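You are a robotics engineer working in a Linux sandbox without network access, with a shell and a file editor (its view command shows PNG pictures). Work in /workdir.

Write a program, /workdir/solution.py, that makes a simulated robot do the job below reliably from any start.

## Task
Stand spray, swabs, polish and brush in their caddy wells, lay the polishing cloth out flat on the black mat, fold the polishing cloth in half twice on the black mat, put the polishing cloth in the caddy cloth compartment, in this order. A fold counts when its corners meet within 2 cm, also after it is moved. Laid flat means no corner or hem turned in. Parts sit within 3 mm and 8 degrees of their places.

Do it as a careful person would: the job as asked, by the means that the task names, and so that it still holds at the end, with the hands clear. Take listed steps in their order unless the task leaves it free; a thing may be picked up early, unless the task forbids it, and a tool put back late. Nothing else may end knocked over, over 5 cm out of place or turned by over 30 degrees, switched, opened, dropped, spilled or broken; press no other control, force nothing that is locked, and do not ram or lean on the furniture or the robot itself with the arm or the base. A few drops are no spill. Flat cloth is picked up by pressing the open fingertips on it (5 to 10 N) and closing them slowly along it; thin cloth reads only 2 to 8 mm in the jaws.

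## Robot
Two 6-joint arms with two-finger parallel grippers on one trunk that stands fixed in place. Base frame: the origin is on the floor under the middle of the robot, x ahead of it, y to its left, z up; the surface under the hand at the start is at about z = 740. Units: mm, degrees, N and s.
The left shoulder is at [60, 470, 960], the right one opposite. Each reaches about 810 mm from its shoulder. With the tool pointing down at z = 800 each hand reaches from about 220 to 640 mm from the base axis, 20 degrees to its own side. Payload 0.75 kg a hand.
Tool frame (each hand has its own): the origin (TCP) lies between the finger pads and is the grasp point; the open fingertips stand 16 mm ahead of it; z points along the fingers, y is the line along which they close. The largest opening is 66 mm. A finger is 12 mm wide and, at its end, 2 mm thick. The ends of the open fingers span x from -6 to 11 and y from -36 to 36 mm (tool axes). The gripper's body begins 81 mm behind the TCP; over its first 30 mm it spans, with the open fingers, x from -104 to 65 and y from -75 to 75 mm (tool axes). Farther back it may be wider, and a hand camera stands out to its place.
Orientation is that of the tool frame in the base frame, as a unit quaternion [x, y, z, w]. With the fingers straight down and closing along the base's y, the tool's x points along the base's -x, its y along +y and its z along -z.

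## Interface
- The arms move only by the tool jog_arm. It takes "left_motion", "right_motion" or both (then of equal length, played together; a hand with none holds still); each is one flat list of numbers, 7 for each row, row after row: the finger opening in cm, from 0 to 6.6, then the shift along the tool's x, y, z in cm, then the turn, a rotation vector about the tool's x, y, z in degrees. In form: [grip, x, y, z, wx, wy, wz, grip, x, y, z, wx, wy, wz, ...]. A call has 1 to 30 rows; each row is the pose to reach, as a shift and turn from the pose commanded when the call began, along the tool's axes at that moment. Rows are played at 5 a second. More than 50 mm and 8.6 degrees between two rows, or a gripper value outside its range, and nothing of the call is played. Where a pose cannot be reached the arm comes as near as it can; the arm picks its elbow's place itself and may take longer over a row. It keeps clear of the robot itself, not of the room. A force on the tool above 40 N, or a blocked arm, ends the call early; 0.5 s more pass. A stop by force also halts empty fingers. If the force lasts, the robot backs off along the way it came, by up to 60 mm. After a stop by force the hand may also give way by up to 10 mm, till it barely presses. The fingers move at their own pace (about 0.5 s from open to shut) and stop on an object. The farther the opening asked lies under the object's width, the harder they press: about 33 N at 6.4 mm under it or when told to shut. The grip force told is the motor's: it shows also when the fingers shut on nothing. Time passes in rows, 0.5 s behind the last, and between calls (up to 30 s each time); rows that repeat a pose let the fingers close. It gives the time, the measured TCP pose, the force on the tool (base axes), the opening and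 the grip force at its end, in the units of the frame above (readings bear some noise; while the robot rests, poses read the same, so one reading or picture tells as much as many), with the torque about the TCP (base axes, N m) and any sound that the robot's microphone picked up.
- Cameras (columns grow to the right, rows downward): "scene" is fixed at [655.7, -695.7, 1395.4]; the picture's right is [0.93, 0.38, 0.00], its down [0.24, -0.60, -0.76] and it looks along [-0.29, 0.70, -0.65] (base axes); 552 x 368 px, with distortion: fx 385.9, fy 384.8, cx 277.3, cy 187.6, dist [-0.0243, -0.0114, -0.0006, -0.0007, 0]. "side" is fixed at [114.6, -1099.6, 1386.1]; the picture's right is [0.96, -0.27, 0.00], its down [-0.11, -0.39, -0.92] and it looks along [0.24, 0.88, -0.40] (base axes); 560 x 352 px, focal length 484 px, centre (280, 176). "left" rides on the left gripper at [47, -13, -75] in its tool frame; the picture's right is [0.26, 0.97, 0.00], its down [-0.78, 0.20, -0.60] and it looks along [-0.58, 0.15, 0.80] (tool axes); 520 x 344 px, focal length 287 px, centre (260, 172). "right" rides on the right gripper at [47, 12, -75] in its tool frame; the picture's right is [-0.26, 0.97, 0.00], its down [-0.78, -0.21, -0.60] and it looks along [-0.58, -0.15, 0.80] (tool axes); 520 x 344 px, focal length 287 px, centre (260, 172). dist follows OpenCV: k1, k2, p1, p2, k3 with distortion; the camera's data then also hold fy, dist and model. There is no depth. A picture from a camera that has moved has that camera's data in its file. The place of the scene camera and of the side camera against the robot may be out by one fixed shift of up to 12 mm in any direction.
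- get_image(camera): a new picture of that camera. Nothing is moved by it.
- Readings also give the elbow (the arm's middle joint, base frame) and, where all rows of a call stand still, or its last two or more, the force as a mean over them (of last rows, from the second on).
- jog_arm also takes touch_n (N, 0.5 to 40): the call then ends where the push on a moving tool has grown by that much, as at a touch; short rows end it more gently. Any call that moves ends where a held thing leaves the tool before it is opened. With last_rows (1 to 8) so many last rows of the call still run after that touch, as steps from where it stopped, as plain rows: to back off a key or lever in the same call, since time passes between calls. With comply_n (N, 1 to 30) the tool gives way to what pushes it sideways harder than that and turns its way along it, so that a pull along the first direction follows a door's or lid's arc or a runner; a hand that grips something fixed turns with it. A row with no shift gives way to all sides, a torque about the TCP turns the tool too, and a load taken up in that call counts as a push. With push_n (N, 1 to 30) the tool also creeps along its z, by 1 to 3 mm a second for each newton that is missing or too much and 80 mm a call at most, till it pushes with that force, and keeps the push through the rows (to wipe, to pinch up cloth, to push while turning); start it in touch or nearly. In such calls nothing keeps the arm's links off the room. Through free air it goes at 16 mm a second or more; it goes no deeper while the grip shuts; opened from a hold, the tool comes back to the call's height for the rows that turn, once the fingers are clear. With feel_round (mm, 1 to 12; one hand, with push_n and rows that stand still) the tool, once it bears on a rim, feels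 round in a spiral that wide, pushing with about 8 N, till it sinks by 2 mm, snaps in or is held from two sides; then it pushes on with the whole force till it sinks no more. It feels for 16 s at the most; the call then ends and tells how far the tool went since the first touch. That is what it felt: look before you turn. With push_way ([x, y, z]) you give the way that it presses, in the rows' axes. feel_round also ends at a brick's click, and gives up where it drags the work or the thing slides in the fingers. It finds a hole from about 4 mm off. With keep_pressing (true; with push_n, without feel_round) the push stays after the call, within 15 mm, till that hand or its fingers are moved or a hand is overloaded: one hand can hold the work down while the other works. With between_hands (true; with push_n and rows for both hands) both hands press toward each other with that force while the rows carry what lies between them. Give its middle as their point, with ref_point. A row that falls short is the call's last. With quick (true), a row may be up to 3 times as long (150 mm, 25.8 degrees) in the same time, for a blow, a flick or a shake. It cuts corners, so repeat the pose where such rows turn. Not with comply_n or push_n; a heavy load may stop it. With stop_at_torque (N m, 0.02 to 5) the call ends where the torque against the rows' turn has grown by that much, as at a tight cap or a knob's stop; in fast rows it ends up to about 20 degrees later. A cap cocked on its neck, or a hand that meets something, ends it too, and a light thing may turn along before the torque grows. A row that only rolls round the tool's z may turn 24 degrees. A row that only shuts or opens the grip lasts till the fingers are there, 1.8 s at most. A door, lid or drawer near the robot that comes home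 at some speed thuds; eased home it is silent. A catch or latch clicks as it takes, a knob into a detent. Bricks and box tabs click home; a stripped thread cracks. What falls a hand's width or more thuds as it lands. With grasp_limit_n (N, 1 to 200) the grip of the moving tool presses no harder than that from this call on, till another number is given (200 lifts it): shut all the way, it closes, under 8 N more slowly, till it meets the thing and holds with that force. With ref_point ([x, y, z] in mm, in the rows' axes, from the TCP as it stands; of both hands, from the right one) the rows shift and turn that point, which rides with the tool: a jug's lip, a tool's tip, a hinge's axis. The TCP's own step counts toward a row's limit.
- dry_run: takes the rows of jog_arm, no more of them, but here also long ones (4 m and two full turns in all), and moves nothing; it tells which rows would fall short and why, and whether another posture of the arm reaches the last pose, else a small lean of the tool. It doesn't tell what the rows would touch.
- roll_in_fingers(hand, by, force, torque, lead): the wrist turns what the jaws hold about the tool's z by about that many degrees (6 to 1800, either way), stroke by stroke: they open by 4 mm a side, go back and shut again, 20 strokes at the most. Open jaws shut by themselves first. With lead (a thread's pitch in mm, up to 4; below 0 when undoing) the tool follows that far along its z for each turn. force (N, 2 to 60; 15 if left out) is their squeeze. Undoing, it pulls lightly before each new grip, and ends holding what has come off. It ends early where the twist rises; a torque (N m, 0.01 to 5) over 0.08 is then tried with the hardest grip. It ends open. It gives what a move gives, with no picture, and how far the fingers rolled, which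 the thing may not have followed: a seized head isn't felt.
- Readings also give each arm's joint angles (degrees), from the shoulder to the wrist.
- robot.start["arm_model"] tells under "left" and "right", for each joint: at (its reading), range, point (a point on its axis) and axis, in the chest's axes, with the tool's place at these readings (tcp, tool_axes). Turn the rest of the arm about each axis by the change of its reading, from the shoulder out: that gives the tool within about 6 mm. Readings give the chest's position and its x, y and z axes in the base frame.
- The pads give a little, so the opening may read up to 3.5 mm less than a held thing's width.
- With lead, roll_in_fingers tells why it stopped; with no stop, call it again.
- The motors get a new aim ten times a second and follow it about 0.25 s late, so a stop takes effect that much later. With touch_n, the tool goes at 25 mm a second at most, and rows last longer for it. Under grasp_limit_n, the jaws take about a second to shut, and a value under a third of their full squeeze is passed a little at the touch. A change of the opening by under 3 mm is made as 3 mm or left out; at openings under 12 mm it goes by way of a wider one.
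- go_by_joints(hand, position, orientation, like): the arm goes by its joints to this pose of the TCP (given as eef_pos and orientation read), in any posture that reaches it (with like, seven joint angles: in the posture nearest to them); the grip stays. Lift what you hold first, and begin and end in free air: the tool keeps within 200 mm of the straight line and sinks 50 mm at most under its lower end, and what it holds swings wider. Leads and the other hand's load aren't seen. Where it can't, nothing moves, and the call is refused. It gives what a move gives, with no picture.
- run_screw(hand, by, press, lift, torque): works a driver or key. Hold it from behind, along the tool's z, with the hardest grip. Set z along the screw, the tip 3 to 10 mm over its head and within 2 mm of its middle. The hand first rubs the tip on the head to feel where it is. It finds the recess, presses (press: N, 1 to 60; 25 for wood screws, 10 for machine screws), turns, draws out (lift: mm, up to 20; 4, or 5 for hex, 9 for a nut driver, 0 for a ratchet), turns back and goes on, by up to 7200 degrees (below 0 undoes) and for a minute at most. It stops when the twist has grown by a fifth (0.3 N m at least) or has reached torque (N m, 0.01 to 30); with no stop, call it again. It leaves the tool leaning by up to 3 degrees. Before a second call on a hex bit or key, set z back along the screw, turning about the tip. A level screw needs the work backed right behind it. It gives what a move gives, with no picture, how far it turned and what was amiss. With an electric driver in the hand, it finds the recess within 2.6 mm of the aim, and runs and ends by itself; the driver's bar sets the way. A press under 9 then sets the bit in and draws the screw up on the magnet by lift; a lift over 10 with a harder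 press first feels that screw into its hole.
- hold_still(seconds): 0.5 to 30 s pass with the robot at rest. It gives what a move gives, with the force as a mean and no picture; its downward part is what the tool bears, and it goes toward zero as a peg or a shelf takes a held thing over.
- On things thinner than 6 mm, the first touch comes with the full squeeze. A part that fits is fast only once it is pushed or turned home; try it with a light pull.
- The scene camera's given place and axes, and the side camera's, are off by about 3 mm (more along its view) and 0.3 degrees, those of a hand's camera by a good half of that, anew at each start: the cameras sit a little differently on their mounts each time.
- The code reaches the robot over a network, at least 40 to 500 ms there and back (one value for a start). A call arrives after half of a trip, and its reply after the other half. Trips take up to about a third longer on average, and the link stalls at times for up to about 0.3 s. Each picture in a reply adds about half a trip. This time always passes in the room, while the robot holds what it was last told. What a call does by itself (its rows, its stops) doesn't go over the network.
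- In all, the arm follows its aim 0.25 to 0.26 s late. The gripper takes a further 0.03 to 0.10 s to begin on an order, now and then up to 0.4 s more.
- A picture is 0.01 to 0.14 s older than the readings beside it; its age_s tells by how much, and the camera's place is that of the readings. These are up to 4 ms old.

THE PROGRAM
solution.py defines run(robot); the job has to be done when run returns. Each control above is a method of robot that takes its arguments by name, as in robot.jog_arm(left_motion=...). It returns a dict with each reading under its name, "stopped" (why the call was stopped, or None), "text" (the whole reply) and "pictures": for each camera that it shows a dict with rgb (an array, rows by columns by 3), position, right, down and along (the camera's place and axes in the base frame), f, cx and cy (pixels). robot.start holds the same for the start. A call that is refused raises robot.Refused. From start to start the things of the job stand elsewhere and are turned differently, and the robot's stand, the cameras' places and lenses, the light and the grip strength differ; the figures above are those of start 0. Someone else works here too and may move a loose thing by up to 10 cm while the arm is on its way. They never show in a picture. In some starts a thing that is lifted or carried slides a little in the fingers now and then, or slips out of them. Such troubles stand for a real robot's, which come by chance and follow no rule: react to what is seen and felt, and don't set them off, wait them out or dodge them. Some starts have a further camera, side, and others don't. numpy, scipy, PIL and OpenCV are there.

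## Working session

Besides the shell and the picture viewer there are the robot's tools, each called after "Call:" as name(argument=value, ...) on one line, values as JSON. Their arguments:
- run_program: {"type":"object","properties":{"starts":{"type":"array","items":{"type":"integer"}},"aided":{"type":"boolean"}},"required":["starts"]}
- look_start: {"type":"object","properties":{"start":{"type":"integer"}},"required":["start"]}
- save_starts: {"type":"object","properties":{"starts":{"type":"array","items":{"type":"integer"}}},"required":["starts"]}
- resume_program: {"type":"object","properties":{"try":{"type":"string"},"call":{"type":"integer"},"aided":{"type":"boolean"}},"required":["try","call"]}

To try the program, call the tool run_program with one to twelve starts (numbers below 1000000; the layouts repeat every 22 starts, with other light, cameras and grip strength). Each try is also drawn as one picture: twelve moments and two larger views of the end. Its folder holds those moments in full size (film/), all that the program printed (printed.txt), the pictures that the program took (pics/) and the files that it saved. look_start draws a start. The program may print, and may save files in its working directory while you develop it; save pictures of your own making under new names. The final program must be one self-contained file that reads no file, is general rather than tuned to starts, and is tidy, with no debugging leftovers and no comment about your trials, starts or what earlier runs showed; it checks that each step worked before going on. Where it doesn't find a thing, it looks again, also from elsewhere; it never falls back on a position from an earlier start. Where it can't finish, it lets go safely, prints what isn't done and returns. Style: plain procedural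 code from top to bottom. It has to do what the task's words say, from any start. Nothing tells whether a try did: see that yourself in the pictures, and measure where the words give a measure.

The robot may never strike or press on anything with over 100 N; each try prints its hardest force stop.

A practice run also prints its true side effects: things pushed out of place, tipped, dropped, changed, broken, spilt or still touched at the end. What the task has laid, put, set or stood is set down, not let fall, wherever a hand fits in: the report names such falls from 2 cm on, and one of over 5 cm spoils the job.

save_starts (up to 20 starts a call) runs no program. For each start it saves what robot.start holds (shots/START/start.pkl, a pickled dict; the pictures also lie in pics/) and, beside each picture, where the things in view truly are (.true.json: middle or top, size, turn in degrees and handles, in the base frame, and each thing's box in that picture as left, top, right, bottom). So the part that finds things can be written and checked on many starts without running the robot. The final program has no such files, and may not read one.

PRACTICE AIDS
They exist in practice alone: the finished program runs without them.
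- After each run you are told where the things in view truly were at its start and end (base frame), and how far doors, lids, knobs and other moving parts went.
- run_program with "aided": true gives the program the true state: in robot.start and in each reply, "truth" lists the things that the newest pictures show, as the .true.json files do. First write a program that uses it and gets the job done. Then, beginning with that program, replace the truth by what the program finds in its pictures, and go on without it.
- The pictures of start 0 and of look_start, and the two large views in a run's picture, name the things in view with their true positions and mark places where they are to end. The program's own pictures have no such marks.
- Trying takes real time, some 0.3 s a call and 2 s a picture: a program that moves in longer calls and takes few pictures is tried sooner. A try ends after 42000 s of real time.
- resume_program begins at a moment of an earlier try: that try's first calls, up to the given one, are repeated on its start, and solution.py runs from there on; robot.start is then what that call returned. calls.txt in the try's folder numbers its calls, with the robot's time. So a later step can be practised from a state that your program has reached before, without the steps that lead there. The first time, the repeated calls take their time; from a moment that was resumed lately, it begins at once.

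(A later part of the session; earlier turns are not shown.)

```bash
cd /workdir && cat src/a_core.py
```

```text
"""Stands four bottles in their caddy wells, then spreads, folds and stows the polishing cloth.

Lengths are in mm and angles in radians unless a name says otherwise. Poses are true poses in the
base frame: the arms' joint offsets are estimated from the edges of the mat and the caddy.
"""
from itertools import permutations, product
from types import SimpleNamespace

import cv2
import numpy as np
from scipy.ndimage import gaussian_filter1d, map_coordinates, maximum_filter1d
from scipy.spatial.transform import Rotation

HANDS = ("left", "right")
UP = np.array([0.0, 0.0, 1.0])
TABLE = 740.0
OPEN = 66.0
TIP = 16.0
SHOULDER = {"left": np.array([60.0, 470.0, 960.0]), "right": np.array([60.0, -470.0, 960.0])}
UPPER_ARM = np.array([59.55, 0.0, 300.0])
FOREARM = 300.0
WRIST_TO_TCP = 200.0
REACH = 588.0
HAND_CAMERA = {"left": (np.array([47.0, -13.0, -75.0]), np.array([-0.577, 0.154, 0.802])),
               "right": (np.array([47.0, 13.0, -75.0]), np.array([-0.577, -0.154, 0.802]))}

MAT_HALF = np.array([235.0, 198.0])
CADDY_HALF = np.array([102.0, 142.0])
CADDY_TOP = TABLE + 26.0
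CADDY_FLOOR = TABLE + 4.0
COMPARTMENT = np.array([0.0, -40.0])
# x, y and radius of each well in the caddy's frame
WELLS = {"spray": (73.5, 99.4, 16.35), "swabs": (23.5, 99.4, 13.45),
         "polish": (-24.3, 99.4, 12.5), "brush": (-69.15, 99.4, 9.5)}

# Layout of the estimated state: per hand six joint offsets and the camera's turn and shift,
# the scene camera's turn and shift, and x, y and yaw of the mat and of the caddy.
SLOT = {"left": slice(0, 12), "right": slice(12, 24), "scene": slice(24, 30),
        "mat": slice(30, 33), "caddy": slice(33, 36)}
HAND_SIGMA = np.r_[[0.017] * 3, [0.045] * 3, [0.003] * 3, [1.5] * 3]
STATE_SIGMA = np.r_[HAND_SIGMA, HAND_SIGMA, [0.006] * 3, [7.0] * 3, [15.0, 15.0, 0.04] * 2]
JOINT_PLAY = 0.002

S = SimpleNamespace()


class Unfinished(Exception):
    """A step could not be done."""


# ---------------------------------------------------------------- geometry

def rot(vector):
    return Rotation.from_rotvec(vector).as_matrix()


def rotvec(matrix):
    return Rotation.from_matrix(matrix).as_rotvec()


def rz(a):
    return np.array([[np.cos(a), -np.sin(a), 0], [np.sin(a), np.cos(a), 0], [0, 0, 1]])


def ry(a):
    return np.array([[np.cos(a), 0, np.sin(a)], [0, 1, 0], [-np.sin(a), 0, np.cos(a)]])


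def norm(v):
    return np.linalg.norm(v, axis=-1)


def unit(v):
    return v / (norm(v)[..., None] + 1e-9)


def heading(v):
    return np.arctan2(v[1], v[0])


def direction(a):
    return np.array([np.cos(a), np.sin(a)])


def wrap(a):
    return (a + np.pi) % (2 * np.pi) - np.pi


def ramp(value, low, high):
    return np.clip((value - low) / (high - low), 0, 1)


def at(xy, z):
    xy = np.asarray(xy, float)[..., :2]
    return np.concatenate([xy, np.broadcast_to(z, xy.shape[:-1])[..., None]], -1)


def from_frame(frame, xy):
    return np.asarray(xy, float) @ rz(frame[2])[:2, :2].T + frame[:2]


def to_frame(frame, xy):
    return (np.asarray(xy, float)[..., :2] - frame[:2]) @ rz(frame[2])[:2, :2]


def frame(body):
    return S.x[SLOT[body]]


def tool_axes(yaw, lean=0.0):
    """Fingers down, leaning towards the heading yaw and closing level, across that heading."""
    return rz(yaw) @ ry(np.pi - lean)


def leaning(hand, point, yaw, lean):
    """Fingers closing across the heading yaw, then leaning away from the shoulder."""
    outward = heading(point - SHOULDER[hand])
    return rot(lean * np.array([np.sin(outward), -np.cos(outward), 0])) @ tool_axes(yaw)


def forward(hand, q):
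    upper = rz(q[0]) @ ry(q[1])
    lower = upper @ ry(q[2])
    axes = lower @ rz(q[3]) @ ry(q[4]) @ rz(q[5])
    return SHOULDER[hand] + upper @ UPPER_ARM + FOREARM * lower[:, 2] + WRIST_TO_TCP * axes[:, 2], axes


def inverse(hand, p, axes):
    wrist = p - WRIST_TO_TCP * axes[:, 2] - SHOULDER[hand]
    a, b, d = norm(UPPER_ARM), FOREARM, norm(wrist)
    slope = np.arctan2(norm(wrist[:2]), wrist[2])
    upper = slope - np.arccos(np.clip((a * a + d * d - b * b) / (2 * a * d), -1, 1))
    lower = slope + np.arccos(np.clip((b * b + d * d - a * a) / (2 * b * d), -1, 1))
    shoulder = upper - np.arctan2(UPPER_ARM[0], UPPER_ARM[2])
    rest = (rz(heading(wrist)) @ ry(lower)).T @ axes
    roll = wrap(2 * heading(rest[:, 2])) / 2
    rest = rz(-roll) @ rest
    return np.array([heading(wrist), shoulder, lower - shoulder, roll,
                     np.arctan2(rest[0, 2], rest[2, 2]), np.arctan2(rest[1, 0], rest[1, 1])])


def reachable(hand, p, axes):
    """The pose lies well inside the arm's range and away from the stretched wrist."""
    if not 190 < norm(p - WRIST_TO_TCP * axes[:, 2] - SHOULDER[hand]) < REACH:
        return False
    q = np.degrees(inverse(hand, p, axes))
    return q[1] < 66 and 10 < q[4] < 118 and abs(q[3]) < 70 and abs(q[5]) < 160


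def offset_pose(hand, q, offsets, p, axes):
    """Carries a pose that rides on the hand along with a change of the joint angles q."""
    (p0, axes0), (p1, axes1) = forward(hand, q), forward(hand, q + offsets)
    turn = axes1 @ axes0.T
    return p1 + turn @ (p - p0), turn @ axes


# ---------------------------------------------------------------- moving the arms

def joints(hand):
    q = np.radians(S.reading[hand + "_joint angles"])[[0, 1, 3, 4, 5, 6]]
    return q * [-1, 1, 1, -1, 1, -1] if hand == "left" else q


def pose(hand):
    """Where the tool truly is."""
    axes = Rotation.from_quat(S.reading[hand + "_orientation"]).as_matrix()
    return offset_pose(hand, joints(hand), S.x[SLOT[hand]][:6], np.array(S.reading[hand + "_eef_pos"]), axes)


def as_read(hand, p, axes):
    return offset_pose(hand, inverse(hand, p, axes), -S.x[SLOT[hand]][:6], p, axes)


def aim(hand):
    """The true pose that the present command stands for."""
    p, axes = S.command[hand]
    return offset_pose(hand, inverse(hand, p, axes), S.x[SLOT[hand]][:6], p, axes)


def rebase(hand, gain=1.0, turn_gain=0.0):
    """Takes a share of the tool's lag behind its command into the following moves."""
    p, axes = S.command[hand]
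    read_axes = Rotation.from_quat(S.reading[hand + "_orientation"]).as_matrix()
    S.command[hand] = (p + gain * (np.array(S.reading[hand + "_eef_pos"]) - p),
                       rot(turn_gain * rotvec(read_axes @ axes.T)) @ axes)


def grip_width(hand):
    return S.reading[hand + "_grip_width"]


def play(rows, **options):
    """Plays rows of (position, axes, opening) for each hand; returns why it stopped, or None."""
    for first in range(0, max(map(len, rows.values())), 30):
        motions, last = {}, {}
        for hand, poses in rows.items():
            p0, axes0 = S.command[hand]
            motion = []
            for p, axes, opening in poses[first:first + 30]:
                p, axes = as_read(hand, p, axes)
                motion += [opening / 10, *(axes0.T @ (p - p0) / 10), *np.degrees(rotvec(axes0.T @ axes))]
                last[hand] = (p, axes), opening
            motions[hand + "_motion"] = [float(v) for v in motion]
        S.reading = S.robot.jog_arm(**motions, **options)
        for hand in rows:
            S.command[hand], S.opening[hand] = last[hand]
            if S.reading["stopped"]:
                rebase(hand, 1.0, 1.0)
        if S.reading["stopped"]:
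            return S.reading["stopped"]
    return None


def move(paths, speed=200.0, openings=None, **options):
    """Moves one or both hands in step along straight lines through lists of (position, axes)."""
    rows = {hand: [] for hand in paths}
    now = {hand: aim(hand) for hand in paths}
    for goals in zip(*paths.values()):
        goals = dict(zip(paths, goals))
        turns = {hand: rotvec(goals[hand][1] @ now[hand][1].T) for hand in paths}
        count = max(max(norm(goals[hand][0] - now[hand][0]) / (speed / 5), norm(turns[hand]) / 0.125)
                    for hand in paths)
        for hand, (p, axes) in now.items():
            opening = float((openings or {}).get(hand, S.opening[hand]))
            for s in np.linspace(0, 1, int(count) + 2)[1:]:
                rows[hand].append((p + s * (goals[hand][0] - p), rot(s * turns[hand]) @ axes, opening))
        now = goals
    return play(rows, **options)


def go(hand, p, axes=None, speed=200.0, opening=None, **options):
    axes = aim(hand)[1] if axes is None else axes
    openings = None if opening is None else {hand: opening}
    return move({hand: [(np.asarray(p, float), axes)]}, speed, openings, **options)


def settle(goals, tolerance=1.5, tries=4):
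    """Works off the joints' friction until each hand is at its (position, axes)."""
    for _ in range(tries):
        if all(norm(pose(hand)[0] - goal[0]) < tolerance for hand, goal in goals.items()):
            break
        for hand in goals:
            rebase(hand, 0.85, 0.5)
        move({hand: [goal] for hand, goal in goals.items()})


def set_grip(hand, opening, rows=3, **options):
    play({hand: [(*aim(hand), opening)] * rows}, **options)


def travel(hand, p, axes, clear, speed=200.0, opening=None):
    """Goes to a pose by way of the height clear."""
    p0, axes0 = aim(hand)
    path = [(at(p0, clear), axes0)] if p0[2] < clear - 5 else []
    path += [(at(p, clear), axes)] if p[2] < clear - 5 else []
    stopped = move({hand: path + [(p, axes)]}, speed, None if opening is None else {hand: opening})
    if not stopped:
        rebase(hand, 0.4, 0.3)
    return stopped


def park(*hands):
    """Takes the empty hands back to their own sides, high above the table, and opens them."""
    paths = {}
    for hand in hands:
        p, axes = aim(hand)
        side = np.sign(SHOULDER[hand][1])
        inward = at(unit(SHOULDER[hand][:2] - p[:2]), 0) * 25 * (norm(SHOULDER[hand][:2] - p[:2]) > 500)
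        paths[hand] = [(at(p + inward, max(p[2], TABLE + 160)), axes),
                       (np.array([330.0, side * 340, TABLE + 290]), tool_axes(-side * 0.45))]
    move(paths, openings={hand: OPEN for hand in hands})


# ---------------------------------------------------------------- cameras

def finger_free(hand, opening, shape):
    """The pixels of a hand camera that its fingers do not cover."""
    a = np.array([263 - 1.45 * opening, 107 - 0.36 * opening])
    b = np.array([263 + 1.40 * opening, 107 + 0.35 * opening])
    shut = OPEN - opening
    fingers = [[a + [8, -8], [0, np.interp(opening, [40, 66], [104, 84])], [0, 344],
                [56 + 2.9 * shut, 344], a + [9, 30]],
               [b + [0, -9], [520, 208 - 0.27 * shut], [520, 344], [371 - 1.9 * shut, 344], b + [-19, 20]]]
    free = np.ones(shape, np.float32)
    for outline in fingers:
        cv2.fillPoly(free, [np.round(outline).astype(np.int32)], 0)
    return free if hand == "left" else np.ascontiguousarray(free[:, ::-1])


def make_view(name, picture):
    rgb = (picture["rgb"] * S.balance[name]).astype(np.float32)
    mean = rgb.mean(2) + 10
    view = SimpleNamespace(
        name=name, rgb=rgb, light=mean, colourful=(rgb.max(2) - rgb.min(2)) / mean,
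        warm=(rgb[..., 0] - rgb[..., 2]) / mean, free=np.ones(mean.shape, np.float32),
        f=np.array([picture["f"], picture.get("fy", picture["f"])]),
        centre=np.array([picture["cx"], picture["cy"]]) - 0.5, dist=picture.get("dist", np.zeros(5)),
        given=(np.array(picture["position"], float), Rotation.from_matrix(
            np.array([picture["right"], picture["down"], picture["along"]]).T).as_matrix()))
    if name in HANDS:
        view.q = joints(name)
        view.free = finger_free(name, grip_width(name), mean.shape)
    view.p, view.axes = camera_pose(view, S.x)
    return view


def camera_pose(view, x, play_in_joints=0.0):
    own = x[SLOT[view.name]]
    p, axes = view.given
    p, axes = p + axes @ own[-3:], axes @ rot(own[-6:-3])
    return offset_pose(view.name, view.q, own[:6] + play_in_joints, p, axes) if view.name in HANDS else (p, axes)


def project(view, points, camera=None):
    p, axes = camera or (view.p, view.axes)
    local = (points - p) @ axes
    depth = np.maximum(local[..., 2], 1.0)
    x, y = local[..., 0] / depth, local[..., 1] / depth
    k1, k2, p1, p2, k3 = view.dist
    r = np.minimum(x * x + y * y, 1.5)
    radial = 1 + r * (k1 + r * (k2 + r * k3))
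    return np.stack([x * radial + 2 * p1 * x * y + p2 * (r + 2 * x * x),
                     y * radial + p1 * (r + 2 * y * y) + 2 * p2 * x * y], -1) * view.f + view.centre


def sample(image, pixels, order=1):
    return map_coordinates(image, [pixels[..., 1], pixels[..., 0]], order=order, mode="constant")


def table_grid(centre, half, step):
    xs, ys = (np.arange(c - h, c + h + step / 2, step) for c, h in zip(centre, half))
    return np.stack(np.meshgrid(xs, ys, indexing="ij"), -1)


def view_pose(hand, target, distance, yaw=None, row=0.0):
    """The steepest reachable pose whose camera sees the target from this distance.

    row turns the line of sight from the picture's middle towards its top (radians).
    """
    place, along = HAND_CAMERA[hand]
    sight = place + distance * unit(along + row * np.array([0.78, 1.3 * -along[1], 0.6]))
    yaw = heading(target - SHOULDER[hand]) if yaw is None else yaw
    for lean in np.radians(np.arange(-24, 40, 4)):
        axes = leaning(hand, target, yaw, lean)
        if reachable(hand, target - axes @ sight, axes):
            return target - axes @ sight, axes
    return None


# ---------------------------------------------------------------- mat, caddy and self-calibration

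def outline(half, step):
    """Points on a rectangle's sides, with their outward normals."""
    points, normals = [], []
    for normal in np.array([[1.0, 0], [-1, 0], [0, 1], [0, -1]]):
        length = half @ np.abs(normal[::-1])
        for s in np.linspace(6 - length, length - 6, int(2 * length / step)):
            points.append(normal * half + s * normal[::-1])
            normals.append(normal)
    return np.array(points), np.array(normals)


def landmarks(view):
    """Edge points of mat, caddy and wells: rows of x, y, normal, z and kind (0 mat, 1 caddy, 2 well)."""
    points, normals = outline(MAT_HALF + 0.3, 10)
    rows = [np.c_[points, normals, np.full(len(points), TABLE), np.zeros(len(points))]]
    points, normals = outline(CADDY_HALF - 0.4, 7)
    wall_seen = ((to_frame(frame("caddy"), view.p) - points) * normals).sum(1) > 0
    rows.append(np.c_[points, normals, np.where(wall_seen, TABLE, CADDY_TOP), np.ones(len(points))])
    normals = direction(np.arange(24) * np.pi / 12).T
    for name, (x, y, radius) in WELLS.items():
        if name not in S.filled:
            rows.append(np.c_[[x, y] + radius * normals, normals, np.full(24, CADDY_TOP), np.full(24, 2)])
    return np.vstack(rows if S.caddy_known else rows[:1])


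def landmark_points(marks, x, shift=0.0):
    xy = marks[:, :2] + shift
    return at(np.where(marks[:, 5:] == 0, from_frame(x[SLOT["mat"]], xy), from_frame(x[SLOT["caddy"]], xy)),
              marks[:, 4])


def landmark_pixels(view, marks, x, camera):
    """The landmarks' pixels and their outward normals in the picture."""
    pixels = project(view, landmark_points(marks, x), camera)
    along = project(view, landmark_points(marks, x, marks[:, [3, 2]] * [-1, 1]), camera) - pixels
    return pixels, unit(along[:, ::-1] * [-1, 1])


def strongest_step(profiles, allowed, offsets, least):
    """Sub-pixel place of the best rising step in each profile (sampled at half pixels)."""
    rise = np.where(allowed, profiles[:, 8:-4] - profiles[:, 4:-8], 0)
    offsets = offsets[6:-6]
    peak = (rise >= np.roll(rise, 1, 1)) & (rise >= np.roll(rise, -1, 1))
    score = peak * np.minimum(rise, 3 * least + 0.2 * rise) * (1 - 0.5 * (offsets / offsets[-1]) ** 2)
    best = score[:, 1:-1].argmax(1) + 1
    rows = np.arange(len(rise))
    a, b, c = rise[rows, best - 1], rise[rows, best], rise[rows, best + 1]
    found = (score[rows, best] > least) & (a > 0) & (c > 0)
    return found, offsets[best] + 0.5 * np.clip((a - c) / (2 * (a - 2 * b + c) - 1e-6), -0.5, 0.5)


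def measure_landmarks(view, marks, x, camera, span):
    """Searches across each edge; returns which could be seen, which were found, and where."""
    pixels, normals = landmark_pixels(view, marks, x, camera)
    offsets = np.arange(-span - 3, span + 3.1, 0.5)
    lines = pixels[:, None] + normals[:, None] * offsets[:, None]
    kind = marks[:, 5:]
    red, light = sample(view.rgb[..., 0], lines), sample(view.light, lines)
    profiles = np.where(kind == 0, red, np.where(kind == 1, red - sample(view.rgb[..., 2], lines), 2 * light))
    free, grey = sample(view.free, lines) > 0.99, sample(view.colourful, lines) < 0.35
    outside = np.where(kind == 2, grey[:, 12:] & (light[:, 12:] < 190), sample(view.warm, lines)[:, 10:-2] > 0.15)
    found, shift = strongest_step(profiles, free[:, :-12] & free[:, 12:] & grey[:, :-12] & outside, offsets, 15)
    return free.all(1), found, pixels + normals * shift[:, None], normals


def jacobian(function, x, steps):
    base = function(x)
    return base, np.array([(function(x + step) - base) / step.sum() for step in np.diag(steps)]).T


def robust_fit(residual, x, prior, covariance, noise, outlier, rounds=3):
    """Gauss-Newton fit with a Gaussian prior; returns the estimate and its covariance."""
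    information = np.linalg.inv(covariance)
    steps = 0.01 * np.sqrt(np.diag(covariance))
    for _ in range(rounds):
        r, slope = jacobian(residual, x, steps)
        weighted = slope.T / (1 + (r / outlier) ** 2) / noise ** 2
        hessian = weighted @ slope + information
        x = x - np.linalg.solve(hessian, weighted @ r + information @ (x - prior))
    return x, np.linalg.inv(hessian)


def coarse_turn(view, marks):
    """The turn of a hand camera that best lays the landmarks on the picture's edges."""
    pixels, normals = landmark_pixels(view, marks, S.x, None)
    near = (np.abs(pixels - view.centre) < view.centre + 60).all(1) & (marks[:, 5] < 2)
    points, normals = landmark_points(marks, S.x)[near][::2], normals[near][::2]
    pivot = forward(view.name, view.q)[0]
    steps = np.radians(np.arange(-9, 9.1, 1.0))
    turns = np.stack(np.meshgrid(steps, steps, steps), -1).reshape(-1, 3)
    pixels = project(view, (points - pivot) @ rot(turns) + pivot)
    colour = cv2.GaussianBlur(np.clip(view.warm, 0.1, 0.4) / 0.3, (0, 0), 2)
    grey = cv2.GaussianBlur((view.colourful < 0.3).astype(np.float32), (0, 0), 2)
    inner, outer = pixels - 3 * normals, pixels + 3 * normals
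    fit = (sample(colour, outer, 0) - sample(colour, inner, 0)) * sample(grey, inner, 0) - 0.1
    score = (fit * sample(view.free, inner, 0) * sample(view.free, outer, 0)).sum(1) - 10 * norm(turns)
    turn = rot(turns[score.argmax()])
    return pivot + turn @ (view.p - pivot), turn @ view.axes


def calibrate(view):
    """Refines the state and the view's pose from the edges in it; notes which share of them fits."""
    marks = landmarks(view)
    size = len(S.x)
    prior = np.r_[S.x, np.zeros(6)]
    covariance = np.diag(np.r_[np.zeros(size), np.full(6, JOINT_PLAY ** 2)])
    covariance[:size, :size] = S.covariance
    camera, spans = (view.p, view.axes), (7, 4, 2.5)
    if view.name not in S.calibrated:
        camera, spans = coarse_turn(view, marks) if view.name in HANDS else camera, (12, 7, 4, 2.5)
    x = prior
    for span in spans:
        seen, found, pixels, normals = measure_landmarks(view, marks, x, camera, span)

        def residual(v):
            predicted = project(view, landmark_points(marks[found], v), camera_pose(view, v, v[size:]))
            return ((predicted - pixels[found]) * normals[found]).sum(1)

        if span == 12:
            x, _ = robust_fit(residual, x, prior, covariance, 4.0, 100.0, 2)
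        x, fitted = robust_fit(residual, x, prior, covariance, span / 3, span / 5)
        camera = camera_pose(view, x, x[size:])
    good = found.copy()
    good[found] = np.abs(residual(x)) < 1.0
    view.hits = [int((good & (marks[:, 5] == kind)).sum()) for kind in range(3)]
    view.expected = [int((seen & (marks[:, 5] == kind)).sum()) for kind in range(3)]
    view.surprise = (x - prior) @ np.linalg.solve(covariance, x - prior)
    view.fits = good.sum() >= max(15, 0.3 * seen.sum()) and view.surprise < 60
    if not view.fits and sum(view.expected) > 20: dbg("cal", view.name, view.hits, view.expected, view.surprise, view.fits)
    if view.fits:
        S.x, S.covariance = x[:size], fitted[:size, :size]
        view.p, view.axes = camera
        S.calibrated.add(view.name)
        balance_white(view)
    return view


def balance_white(view):
    """Takes the mat's grey as the camera's neutral colour."""
    pixels = project(view, at(from_frame(frame("mat"), table_grid((0, 0), MAT_HALF - 15, 10)), TABLE))
    pixels = pixels[(sample(view.free, pixels) > 0.99) & (sample(view.colourful, pixels) < 0.35)]
    if len(pixels) > 50:
        grey = np.array([np.median(sample(view.rgb[..., k], pixels)) for k in range(3)])
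        S.balance[view.name] = S.balance[view.name] * grey.mean() / grey


def snap(name):
    return make_view(name, S.robot.get_image(camera=name)["pictures"][name])


def look(name):
    return calibrate(snap(name))


def search_body(views, body):
    """Finds the mat or the caddy as a grey rectangle in coloured surroundings; returns pose and score."""
    step = 4.0
    grid = table_grid((500, 50), (480, 640), step)
    half, z = (MAT_HALF, TABLE) if body == "mat" else (CADDY_HALF, CADDY_TOP - 10)
    total = sum(sample(view.free * np.clip((view.colourful - 0.3) / 0.1, -1, 1), project(view, at(grid, z)))
                for view in views)
    colour = np.clip(total, -1, 1).astype(np.float32)
    offsets = table_grid((0, 0), [step * int(norm(half) / step + 8)] * 2, step)
    best = (-np.inf, None)
    for yaw in np.radians(np.arange(-30, 31, 2)):
        beyond = (np.abs(to_frame(np.array([0, 0, yaw]), offsets)) - half).max(-1)
        kernel = 1.0 * ((beyond > 0) & (beyond < 16)) - 1.0 * ((beyond < 0) & (beyond > -16)) - 0.05 * (beyond < 0)
        score = cv2.filter2D(colour, -1, (kernel / np.abs(kernel).sum()).astype(np.float32),
                             borderType=cv2.BORDER_CONSTANT)
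        i, j = np.unravel_index(score.argmax(), score.shape)
        if score[i, j] > best[0]:
            best = (score[i, j], np.r_[grid[i, j], yaw])
    return best[1], best[0]


def loosen(body, place, yaw):
    """Widens the uncertainty of a body that may have moved."""
    S.covariance[SLOT[body], SLOT[body]] += np.diag(np.array([place, place, yaw]) ** 2)


def snap_at(hand, target, distance, yaw=None, row=0.0):
    """Takes a hand's camera to where it sees the target, or a place nearer to its shoulder."""
    inward = at(unit(SHOULDER[hand][:2] - target[:2]), 0)
    for shift in (0, 40, -40, 80, -80, 120, 160, 200, 260):
        goal = view_pose(hand, target + shift * inward, distance, yaw, row)
        if goal:
            travel(hand, *goal, clear=TABLE + 170)
            break
    return snap(hand)


def find_mat():
    """Finds the mat, and calibrates the cameras on its corners."""
    views = [snap("scene")]
    for attempt in range(2):
        S.x[SLOT["mat"]] = search_body(views, "mat")[0]
        if calibrate(views[0]).fits:
            break
        views = [snap("scene")] + [snap_at(hand, at((450, SHOULDER[hand][1] / 5), TABLE), 420) for hand in HANDS]
        park(*HANDS)
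    for hand in HANDS:
        side = np.sign(SHOULDER[hand][1])
        for xy, distance, turn in (((-170, 150), 330, 0.0), ((130, 150), 400, 0.5), ((-170, 150), 260, -0.7)):
            target = at(from_frame(frame("mat"), np.multiply(xy, [1, side])), TABLE)
            calibrate(snap_at(hand, target, distance, heading(target - SHOULDER[hand]) + side * turn))
        park(hand)
        if hand not in S.calibrated:
            raise Unfinished("the black mat was not found")


def find_caddy():
    """Finds the caddy beside the mat from three places above it."""
    S.caddy_known = False
    for distance in (380, 440):
        views = [snap_at("left", at(from_frame(frame("mat"), xy), TABLE), distance, row=row)
                 for xy, row in (((-60, 260), 0.1), ((60, 350), 0.25), ((-40, 430), 0.1))]
        S.x[SLOT["caddy"]], score = search_body(views, "caddy")
        S.covariance[SLOT["caddy"]] = S.covariance[:, SLOT["caddy"]] = 0
        loosen("caddy", 8, 0.04)
        S.caddy_known = True
        dbg("caddy", frame("caddy"), score, truth("disc") and truth("disc")["centre"])
        if sum(calibrate(view).hits[1] for view in views) > 50:
            return
        S.caddy_known = False
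    raise Unfinished("the caddy was not found")


def begin(robot):
    S.robot, S.reading = robot, robot.start
    S.x, S.covariance = np.zeros(len(STATE_SIGMA)), np.diag(STATE_SIGMA ** 2)
    S.command = {hand: pose(hand) for hand in HANDS}
    S.opening = {hand: OPEN for hand in HANDS}
    S.balance = {name: np.ones(3) for name in (*HANDS, "scene")}
    S.calibrated, S.filled, S.bottles, S.caddy_known = set(), set(), {}, False
```

```bash
cd /workdir && cat src/c_hands.py
```

```text
# ---------------------------------------------------------------- handling cloth
# A grip is the place of the fingertips on the table with the tool's yaw and lean: (xy, yaw, lean).

# balls that enclose a hand: middle in the tool's frame, and radius
HAND_BALLS = np.array([(-80, 0, -112, 34), (0, -40, -95, 34), (0, 40, -95, 34), (45, 0, -85, 24),
                       (0, 0, -150, 45), (0, 0, -200, 45), (0, 0, -40, 30)], float)
PLATFORM_FRONT, PLATFORM_TOP = 170.0, 845.0
PRESS_DRIFT = 3.5
SIGN = {"left": 1, "right": -1}


def hand_gap(first, second):
    """The free room between two hands at these poses."""
    a, b = (p + HAND_BALLS[:, :3] @ axes.T for p, axes in (first, second))
    return (norm(a[:, None] - b) - HAND_BALLS[:, 3] - HAND_BALLS[:, 3:]).min()


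def tip_pose(grip, height=0.0):
    """The tool pose whose lowest fingertip edge is this high over the grip's place."""
    xy, yaw, lean = grip
    axes = tool_axes(yaw, lean)
    return at(xy, TABLE + height) - TIP * axes[:, 2] - np.interp(lean, [-0.15, 0.15], [-6, 9]) * axes[:, 0], axes


def clear_of_room(p, axes):
    """The hand keeps off the robot's platform, and its body stays higher than the caddy."""
    x, _, z = (p + HAND_BALLS[:-1, :3] @ axes.T - HAND_BALLS[:-1, 3:]).T
    return ((x > PLATFORM_FRONT) | (z > PLATFORM_TOP)).all() and z.min() > CADDY_TOP + 8


def grip_options(hand, xy, yaws, turn=0.0, end=None):
    """The grips at a place that the hand reaches and can then turn on its way to end, each with a cost."""
    outward = heading(xy - SHOULDER[hand][:2])
    later = outward if end is None else heading(end - SHOULDER[hand][:2])
    options = []
    for yaw in outward + wrap(np.asarray(yaws) - outward):
        twist = max(abs(yaw - outward), abs(yaw + turn - later))
        for lean in np.radians(np.arange(-28, 41, 4)) if twist < 2.7 else []:
            poses = [tip_pose((xy, yaw, lean), height) for height in (0, 50)]
            if all(reachable(hand, *goal) for goal in poses) and clear_of_room(*poses[0]):
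                options.append((abs(lean) + lean ** 2 + 0.05 * twist ** 2, (xy, yaw, lean)))
    return sorted(options, key=lambda option: option[0])


def best_grips(options):
    """The cheapest grips of one or two hands that leave room between them, or None."""
    best = (np.inf, None)
    for choice in product(*options.values()):
        cost, grips = sum(cost for cost, _ in choice), [grip for _, grip in choice]
        if cost < best[0] and (len(grips) == 1 or hand_gap(*map(tip_pose, grips)) > 28):
            best = (cost, dict(zip(options, grips)))
    return best[1]


def tipped(axes, way, angle):
    """Tips the fingers towards the heading way."""
    return rot(angle * np.array([np.sin(way), -np.cos(way), 0])) @ axes


def air_pose(hand, grip, height, way=None, roll=0.0):
    """Holds the fingertips over a grip's place, tipped towards way by roll and as much more as reach demands."""
    p, axes = tip_pose(grip, height)
    tip, outward = p + TIP * axes[:, 2], heading(p - SHOULDER[hand])
    way = outward if way is None else way
    tips = [tipped(tipped(axes, way, min(angle, 0.55)), outward, max(angle - 0.55, 0))
            for angle in np.arange(roll, 1.5, 0.04)]
    axes = next((axes for axes in tips if reachable(hand, tip - TIP * axes[:, 2], axes)), tips[0])
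    return tip - TIP * axes[:, 2], axes


def shifted(grips, shift):
    return {hand: (xy + shift, yaw, lean) for hand, (xy, yaw, lean) in grips.items()}


def between(first, last, share):
    """Grips part of the way from first to last; the line between two hands turns rather than shortens."""
    middles = [np.mean([grip[0] for grip in grips.values()], 0) for grips in (first, last)]
    grips = {}
    for hand in first:
        a, b = first[hand][0] - middles[0], last[hand][0] - middles[1]
        arm = direction(heading(a) + share * wrap(heading(b) - heading(a))) * (norm(a) + share * (norm(b) - norm(a)))
        grips[hand] = (middles[0] + share * (middles[1] - middles[0]) + arm,
                       *(u + share * (v - u) for u, v in zip(first[hand][1:], last[hand][1:])))
    return grips


def lower(goals, step=7.0):
    """Takes the hands straight down to their (position, axes) while working off the sideways error."""
    drop = max(pose(hand)[0][2] - goal[0][2] for hand, goal in goals.items())
    for rise in np.linspace(drop, 0, int(max(drop, 0) / step) + 2)[1:]:
        for hand in goals:
            rebase(hand, 0.7, 0.4)
        move({hand: [(p + rise * UP, axes)] for hand, (p, axes) in goals.items()}, 5 * step + 10)


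def press(hand, force):
    """Presses the fingertips down; they stay pressed until the hand is moved."""
    play({hand: [(*aim(hand), S.opening[hand])] * 10}, push_n=force,
         push_way=[float(v) for v in -S.command[hand][1][2]])


def work_fingers(hands, opening, force):
    """Slowly takes the pressing fingertips to an opening."""
    for _ in range(3):
        count = int(max(abs(grip_width(hand) - opening) for hand in hands) / 4.5) + 2
        rows = {hand: [(*aim(hand), width) for width in [*np.linspace(grip_width(hand), opening, count)[1:], opening]]
                for hand in hands}
        if not play(rows, **({"push_n": force} if force else {})):
            break


def touch_down(cloth, grips, opening, force, radius):
    """Presses the fingertips on the cloth, after a look at the outline within a radius of each grip.

    Returns the poses they were aimed at, or None if the cloth is no longer there.
    """
    move({hand: [air_pose(hand, grip, 170), air_pose(hand, grip, 115)] for hand, grip in grips.items()},
         openings={hand: opening for hand in grips})
    shifts = {hand: sight_shift(look(hand), cloth, grip[0], radius) for hand, grip in grips.items()}
    dbg("shifts", shifts)
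    if any(shift is None for shift in shifts.values()):
        return None
    goals = {hand: tip_pose((xy + shifts[hand] - PRESS_DRIFT * unit(xy - SHOULDER[hand][:2]), yaw, lean), 6)
             for hand, (xy, yaw, lean) in grips.items()}
    move({hand: [(p + 35 * UP, axes)] for hand, (p, axes) in goals.items()})
    lower(goals)
    for hand in grips if force else []:
        press(hand, force)
    if opening: dbg("pressed", {hand: (np.degrees(grips[hand][1:]), pose(hand)[0] - tip_pose(grips[hand])[0] - at(shifts[hand], 0), snap(hand) and "") for hand in grips})
    return goals


def rise(goals, height, speed=40.0):
    """Lifts pressing hands off the table, to this height above their (position, axes)."""
    move({hand: [(aim(hand)[0] + height * UP, aim(hand)[1])] for hand in goals}, speed)
    for hand in goals:
        rebase(hand, 0.8, 0.3)
    move({hand: [(p + height * UP, axes)] for hand, (p, axes) in goals.items()}, speed)


def pinch(cloth, grips, opening, radius, force=7.0, thickest=5.0):
    """Presses the open fingertips on the cloth and closes them along it; tells whether every hand holds it."""
    goals = touch_down(cloth, grips, opening, force, radius)
    if not goals:
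        return False
    work_fingers(grips, 0.0, force)
    if max(map(grip_width, grips)) > thickest:
        dbg("thick", [grip_width(hand) for hand in grips])
        play({hand: [(*aim(hand), 0.0)] * 10 for hand in grips})
    dbg("shut", [grip_width(hand) for hand in grips])
    if not all(0.7 < grip_width(hand) < thickest for hand in grips):
        work_fingers(grips, opening + 4, force)
    rise(goals, 28)
    dbg("pinched", [grip_width(hand) for hand in grips])
    return all(0.7 < grip_width(hand) < thickest for hand in grips)


def carry(stations, way, speed):
    """Takes the holding hands through stations of (grips, height, roll towards the heading way)."""
    move({hand: [air_pose(hand, grips[hand], height, way, roll) for grips, height, roll in stations]
          for hand in stations[0][0]}, speed)
    for hand in stations[0][0]:
        rebase(hand, 0.5, 0.3)


def drag_lay(grips, ends, way, path, roll=0.35):
    """Lifts pinched cloth till it hangs, and lays it out behind the hands as they come back against the heading way.

    The path holds their distances from the ends, and their heights.
    """
    reach, top = path[0]
    above = shifted(ends, min(reach, 210) * direction(way))
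    carry([(grips, top / 2, 0), (grips, top, 0)], way, 90)
    dbg("lifted", [grip_width(hand) for hand in grips], mism())
    carry([(between(grips, above, share), top, 0) for share in (0.25, 0.5, 0.75, 1)], way, 90)
    for index, (distance, height) in enumerate(path):
        carry([(shifted(ends, distance * direction(way)), height, roll * index / (len(path) - 1))], way, 80)
        if index == 0:
            S.reading = S.robot.hold_still(seconds=1)
            dbg("hang", [grip_width(hand) for hand in grips], mism())


def let_go(ends, way, height=7.0, roll=0.35):
    """Lowers the pinched cloth, opens the fingers and draws them back."""
    goals = {hand: air_pose(hand, grip, height, way, roll) for hand, grip in ends.items()}
    lower(goals)
    work_fingers(ends, 24.0, 0)
    move({hand: [(p - 30 * axes[:, 2] + 15 * UP, axes)] for hand, (p, axes) in goals.items()}, 60)


def smooth_out(ends, opening, height=5.0):
    """Sets the pinching fingertips down and spreads the cloth between them."""
    goals = {hand: tip_pose(grip, height) for hand, grip in ends.items()}
    lower(goals)
    work_fingers(ends, 16.0, 0)
    for hand in ends:
        press(hand, 6.0)
    work_fingers(ends, opening, 6.0)
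    rise(goals, 50, 80)
```

```bash
cd /workdir && cat src/d_cloth.py && cat dev/e11.py dev/tail.py dev/build.sh
```

```text
# ---------------------------------------------------------------- spreading the cloth

# distance from the end and height of the hands while they lay down what hangs from them
SPREAD_PATH = ((340, 300), (200, 145), (80, 35), (0, 25))
FOLD_PATH = ((195, 160), (60, 25), (0, 18))
STOW_PATH = ((152, 205), (146, 142), (42, 45), (0, 34))
HEM = 7.0


def on_mat(x, y):
    """The place x behind the nearest line of the mat on which the hands work, and y left of its middle."""
    return from_frame(frame("mat"), (max(20 - MAT_HALF[0], 242 - frame("mat")[0]) + x, y))


def lies_on_mat(cloth):
    return (np.abs(to_frame(frame("mat"), cloth.edge)) < MAT_HALF + 4).all()


def corner_place(corner, sign):
    """Where to pinch beside a corner whose hem to the other hand leaves clockwise (1) or anticlockwise (-1).

    Also gives that hem's heading, and the yaws that close along the other hem.
    """
    held, other = corner.bisector - sign * np.pi / 4, corner.bisector + sign * np.pi / 4
    if V["kind"] == "A":
        return corner.point + V["across"] * direction(other) + V["inset"] * direction(held), held, [other, other + np.pi]
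    return corner.point + V["inset"] * direction(other) + V["across"] * direction(held), held, [held, held + np.pi]


def pull(cloth, corner, sign):
    """Draws a corner to the near left (1) or near right (-1) of the mat; tells whether a hand could reach it."""
    xy, held, yaws = corner_place(corner, sign)
    way = frame("mat")[2]
    turn = 0.7 * wrap(way - sign * 0.9 - corner.bisector)
    for hand in ("right", "left"):
        end = on_mat(65, sign * 120)
        end = end - unit(end - SHOULDER[hand][:2]) * max(norm(end - SHOULDER[hand][:2]) - 565, 0)
        grips = best_grips({hand: grip_options(hand, xy, yaws, turn, end)})
        if grips and norm(end - xy) > 45:
            if pinch(cloth, grips, V["open"], 45, thickest=9):
                ends = {hand: (end, grips[hand][1] + turn, 0.0)}
                carry([(between(grips, ends, share), 25, 0) for share in (0.3, 0.6, 1)], None, 100)
                smooth_out(ends, 56.0)
            return True
    return False


def spread(cloth, first, second):
    """Lifts the cloth by two corners and lays it out on the mat; tells whether the hands could reach them."""
    way = frame("mat")[2]
    span = SIDE / 2 - (V["inset"] + V["open"] / 2 - 2 if V["kind"] == "A" else V["across"] + 2)
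    places = [corner_place(first, 1), corner_place(second, -1)]
    places = dict(zip(HANDS, sorted(places, key=lambda place: -place[0][1])))
    turns = {hand: wrap(way - SIGN[hand] * np.pi / 2 - places[hand][1]) for hand in HANDS}
    ends = {hand: on_mat(V["end"], 15 + SIGN[hand] * span) for hand in HANDS}
    grips = best_grips({hand: grip_options(hand, places[hand][0], places[hand][2], turns[hand], ends[hand])
                        for hand in HANDS})
    if grips and pinch(cloth, grips, V["open"], 45, thickest=9):
        ends = {hand: (ends[hand], grips[hand][1] + turns[hand], 0.0) for hand in HANDS}
        drag_lay(grips, ends, way, SPREAD_PATH, 0.0 if V["press"] else 0.35)
        smooth_out(ends, V["press"]) if V["press"] else let_go(ends, way)
    return bool(grips)


def draw_flat(cloth, box):
    """Draws the cloth away by its far corners, which unrolls the near hem; tells whether there was room for it."""
    _, right, left, _ = box.corners
    along = unit(left - right)
    away = np.array([along[1], -along[0]])
    depth, side = to_frame(np.r_[(left + right) / 2, heading(away)], cloth.edge).T
    near = (depth < -SIDE / 2) & (cloth.inward @ away > 0.6)
    distance = np.clip(2 * (SIDE + depth[near].max()) + 20, 40, 110) if near.any() else 110
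    x, y = to_frame(frame("mat"), (left + right) / 2)
    x = min(x + distance, MAT_HALF[0] - 70)
    distance = x - to_frame(frame("mat"), (left + right) / 2)[0]
    y += np.clip(15 - y, -distance / 3, distance / 3)
    yaw = heading(away) + np.clip(wrap(frame("mat")[2] - heading(away)), -distance / 600, distance / 600)
    goal, now = np.r_[from_frame(frame("mat"), (x, y)), yaw], np.r_[(left + right) / 2, heading(away)]
    grips, shifts = {}, {}
    for hand, back in product(HANDS, range(110, 10, -8)):
        place = np.array([-back, SIGN[hand] * (norm(left - right) / 2 - 14)])
        start, end = from_frame(now, place), from_frame(goal, place + [0, SIGN[hand] * (SIDE - norm(left - right)) / 2])
        options = grip_options(hand, end, [heading(end - SHOULDER[hand][:2])])
        if options and options[0][1][2] < 0.65 and reachable(hand, *tip_pose((start, *options[0][1][1:]))):
            grips[hand], shifts[hand] = (start, *options[0][1][1:]), end - start
    dbg("draw_flat", distance, {hand: (to_frame(now, grips[hand][0]), shifts[hand]) for hand in grips})
    if distance < 25 or len(grips) < 2:
        return False
    goals = touch_down(cloth, grips, 0.0, 4.0, 60)
    if goals:
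        move({hand: [(aim(hand)[0] + at(shifts[hand], 0), aim(hand)[1])] for hand in HANDS}, 30)
        rise({hand: (p + at(shifts[hand], 0), axes) for hand, (p, axes) in goals.items()}, 28, 20)
    return True


def open_up(cloth, history, dice):
    """Takes one step towards a flat cloth; returns its name."""
    box = fit_box(cloth, frame("mat")[2])
    far_side_whole = norm(box.corners[1] - box.corners[2]) > SIDE - 22 and \
        norm(cloth.edge[:, None] - box.corners[1:3]).min(0).max() < 12
    if cloth.share > 0.72 and far_side_whole and history[-2:] != ["draw"] * 2 and draw_flat(cloth, box):
        return "draw"
    corners = find_corners(cloth)
    pairs = []
    for a, b in permutations(corners, 2):
        arc, chord = (b.index - a.index) % len(cloth.edge), norm(a.point - b.point)
        hem = np.exp(-((arc - SIDE + 8) / 45) ** 2) * ramp(chord, 170, 230)
        if chord > 130 and arc < len(cloth.edge) / 2:
            pairs.append((a.quality * b.quality * (0.1 + hem) * dice.uniform(0.7, 1) * (1 if a.point[1] > b.point[1] else 0.3), a, b))
    pairs.sort(key=lambda pair: -pair[0])
    dbg("corners", [(c.point, round(c.quality, 2)) for c in corners if c.quality > 0.1], "pairs", [round(pair[0], 2) for pair in pairs[:3]])
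    may_pull = history[-2:] != ["pull"] * 2
    if pairs and pairs[0][0] > 0.3:
        _, a, b = pairs[0]
        if spread(cloth, a, b):
            return "spread"
        if may_pull and (pull(cloth, a, 1) or pull(cloth, b, -1)):
            return "pull"
    corners.sort(key=lambda corner: -corner.quality * dice.uniform(0.7, 1))
    if may_pull and any(pull(cloth, c, 1 if c.point[1] > cloth.middle[1] - 60 else -1) for c in corners[:3]):
        return "pull"
    if any(spread(cloth, a, b) for _, a, b in pairs):
        return "spread"
    if any(pull(cloth, corner, sign) for corner in corners for sign in (1, -1)):
        return "pull"
    raise Unfinished("the cloth lies out of reach")


# ---------------------------------------------------------------- folding and stowing the cloth

def fold(cloth, line, insets, end, way, opening):
    """Folds the cloth along a line (left end first): lifts it there, and lays it down with its spine's middle at end.

    Tells whether the hands could reach the line.
    """
    across = heading(line[0] - line[1])
    turn = wrap(way + np.pi / 2 - across)
    places = {hand: xy - SIGN[hand] * inset * direction(across) for hand, xy, inset in zip(HANDS, line, insets)}
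    span = norm(places["left"] - places["right"])
    ends = {hand: end + SIGN[hand] * span / 2 * direction(way + np.pi / 2) for hand in HANDS}
    grips = best_grips({hand: grip_options(hand, places[hand], [across, across + np.pi], turn, ends[hand])
                        for hand in HANDS})
    if grips and pinch(cloth, grips, opening, 170, V["force2"] if span < 200 else 7.0):
        ends = {hand: (ends[hand], grips[hand][1] + turn, grips[hand][2]) for hand in HANDS}
        drag_lay(grips, ends, way, FOLD_PATH)
        let_go(ends, way)
    return bool(grips)


def fold_first(cloth, box):
    """The spine is laid askew, so that both hands reach the ends of the next fold's line."""
    near_right, far_right, far_left, near_left = box.corners
    way = frame("mat")[2] - 0.52
    end = on_mat(142, np.clip(-60 - frame("mat")[1], -18, 18)) - SIDE / 4 * direction(way)
    return fold(cloth, [(near_left + far_left) / 2, (near_right + far_right) / 2], (HEM, HEM), end, way, 30.0)


def fold_second(cloth, box):
    near_right, far_right, far_left, near_left = box.corners
    end = on_mat(35, np.clip(-20 - frame("mat")[1], -90, 90))
    return fold(cloth, [(near_left + near_right) / 2, (far_left + far_right) / 2], V["in2"], end, frame("mat")[2], V["open2"])


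def stow(cloth, box):
    """Takes the folded cloth by its spine and lays it into the compartment; tells whether the hand could reach it."""
    near_right, _, _, near_left = box.corners
    way = frame("caddy")[2]
    inset, opening, along, force = V["stow"]
    xy = (near_left + near_right) / 2 + inset * direction(box.yaw)
    end = from_frame(frame("caddy"), COMPARTMENT + [-68, 0])
    yaw = box.yaw + (0 if along else np.pi / 2)
    grips = best_grips({"left": grip_options("left", xy, [yaw, yaw + np.pi], way - box.yaw, end)})
    if grips and pinch(cloth, grips, opening, 100, force, 9):
        ends = {"left": (end, grips["left"][1] + way - box.yaw, grips["left"][2])}
        drag_lay(grips, ends, way, STOW_PATH)
        let_go(ends, way, 18)
    return bool(grips)


def fold_and_stow_cloth():
    """Looks at the cloth, takes the step that its shape calls for, and looks again."""
    folds, history, dice = None, [], np.random.default_rng(0)
    for _ in range(V["steps"]):
        park(*HANDS)
        cloth = see_cloth()
        if not cloth:
            raise Unfinished("the cloth was not found")
        box = fit_box(cloth, frame("mat")[2] - (0.52 if history[-1:] == ["fold1"] or history[-1:] == ["fold2"] and cloth.share > 0.4 else 0))
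        dbg("SEE", history[-1:], cloth.share, box.depth, box.width, box.dent, np.degrees(box.yaw), to_frame(frame("mat"), cloth.middle), tcloth(), mism()); checkpoint(str(len(history)), history=history, folds=folds)
        if cloth.share > 0.95 and box.dent < 9 and lies_on_mat(cloth) and fold_first(cloth, box):
            folds, step = 1, "fold1"
        elif folds and 0.44 < cloth.share < 0.58 and box.depth < 175 and 280 < box.width < 330 and fold_second(cloth, box):
            folds, step = 2, "fold2"
        elif folds == 2 and cloth.share < 0.33 and not lies_on_mat(cloth):
            return
        elif folds == 2 and cloth.share < 0.33 and stow(cloth, box):
            step = "stow"
        elif folds:
            return
        else:
            folds, step = None, open_up(cloth, history, dice)
        history.append(step)
    raise Unfinished("the cloth is not folded and stowed")


import os
START=int(os.getcwd().split('start')[-1].split('_')[0]) if 'start' in os.getcwd() else 0
def mism():
    snap('scene'); t=truth('polishing')
    if not t: return ''
    c=np.array(t['own_corners']); d=lambda i,j:int(norm(c[i]-c[j]))
    return 'D',d(0,3),d(1,2),d(0,1),d(3,2),d(0,2),d(1,3)
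STARTS=[0,1,2,3,5,9,11,12,16,17,19,20]
V={}
def variant(k):
    V.update([dict(kind='B',inset=32,across=18,open=36,press=0,end=0),dict(kind='B',inset=22,across=7,open=30,press=56,end=25),dict(kind='A',inset=22,across=7,open=30,press=44,end=10)][k%3])
    V.update(steps=9,force2=[7,5][k//2%2],open2=[30,38][k%2],in2=[(7,7),(7,12),(7,4)][k//4],stow=[(12,44,0,4),(12,44,0,0),(7,30,1,6),(7,34,0,4)][k%4]); dbg('variant',V)
def run(robot):
    begin(robot); variant(STARTS.index(START))
    park(*HANDS); find_mat(); find_caddy()
    for n in BOTTLES: stand_bottle(n)
    fold_and_stow_cloth()

# ================= development harness
import pickle as _pickle, traceback as _tb, time as _time
np.set_printoptions(precision=1, suppress=True, linewidth=220)
_LOG = []; _OUT = []
def dbg(*a):
    s = f"[{len(_LOG)} t{S.reading['time_s']:.0f}] " + " ".join(f"{x:.2f}" if isinstance(x, (float, np.floating)) else str(x) for x in a)
    _OUT.append(s)
    if getattr(S, 'echo', False): print(s)
def truth(name):
    for t in getattr(S, 'truth', []):
        if t['name'].startswith(name): return t
def tcloth():
    t = truth('polishing')
    return (np.array(t['own_corners']).astype(int).tolist(), t['lies_open'], t['top_z']) if t else None
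TRUE = {'spray': 'spray', 'swabs': 'swab', 'polish': 'polish b', 'brush': 'lens'}
def checkpoint(name, **extra):
    dbg('CHECKPOINT', name); _pickle.dump(({k: v for k, v in vars(S).items() if k not in ('robot', 'views')}, extra), open(f'cp_{name}.pkl', 'wb'))
def restore(robot, path):
    st, extra = _pickle.load(open('/workdir/runs/' + path, 'rb')); vars(S).update(st); S.robot = robot; return extra
class _Proxy:
    def __init__(self, robot):
        self._r = robot; self.start = robot.start; self.Refused = robot.Refused
        S.truth = robot.start.get('truth', [])
    def __getattr__(self, name):
        def call(**kw):
            r = getattr(self._r, name)(**kw)
            if 'truth' in r: S.truth = r['truth']
            slim = dict(r); slim['pictures'] = {k: {a: b for a, b in p.items() if a != 'rgb'} for k, p in r.get('pictures', {}).items()}
            if name != 'dry_run':
                _LOG.append((name, kw, slim))
                extra = [l for l in r.get('text', '').split('\n') if l and not l.startswith(('left_', 'right_', 'chest', 'time_s', 'taken', 'stops so far', 'stopped in', 'left joints', 'right joints'))]
                if extra or r.get('stopped'): dbg('   REPLY', r.get('stopped'), extra)
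            return r
        return call
_run = run
def run(robot):
    t0 = _time.time()
    try: _run(_Proxy(robot))
    except Exception:
        _OUT.append(_tb.format_exc()); print(_tb.format_exc()[-60:])
    finally:
        _OUT.append(f'real {_time.time() - t0:.0f}')
        _pickle.dump((robot.start, _LOG, {k: v for k, v in vars(S).items() if k not in ('robot', 'views')}), open('log.pkl', 'wb')); open('dbg.txt', 'w').write('\n'.join(_OUT) + '\n')
#!/bin/bash
# usage: build.sh files...   (dev build with harness)
cd /workdir; cat "$@" dev/tail.py > solution.py; python3 -m py_compile solution.py && date
```

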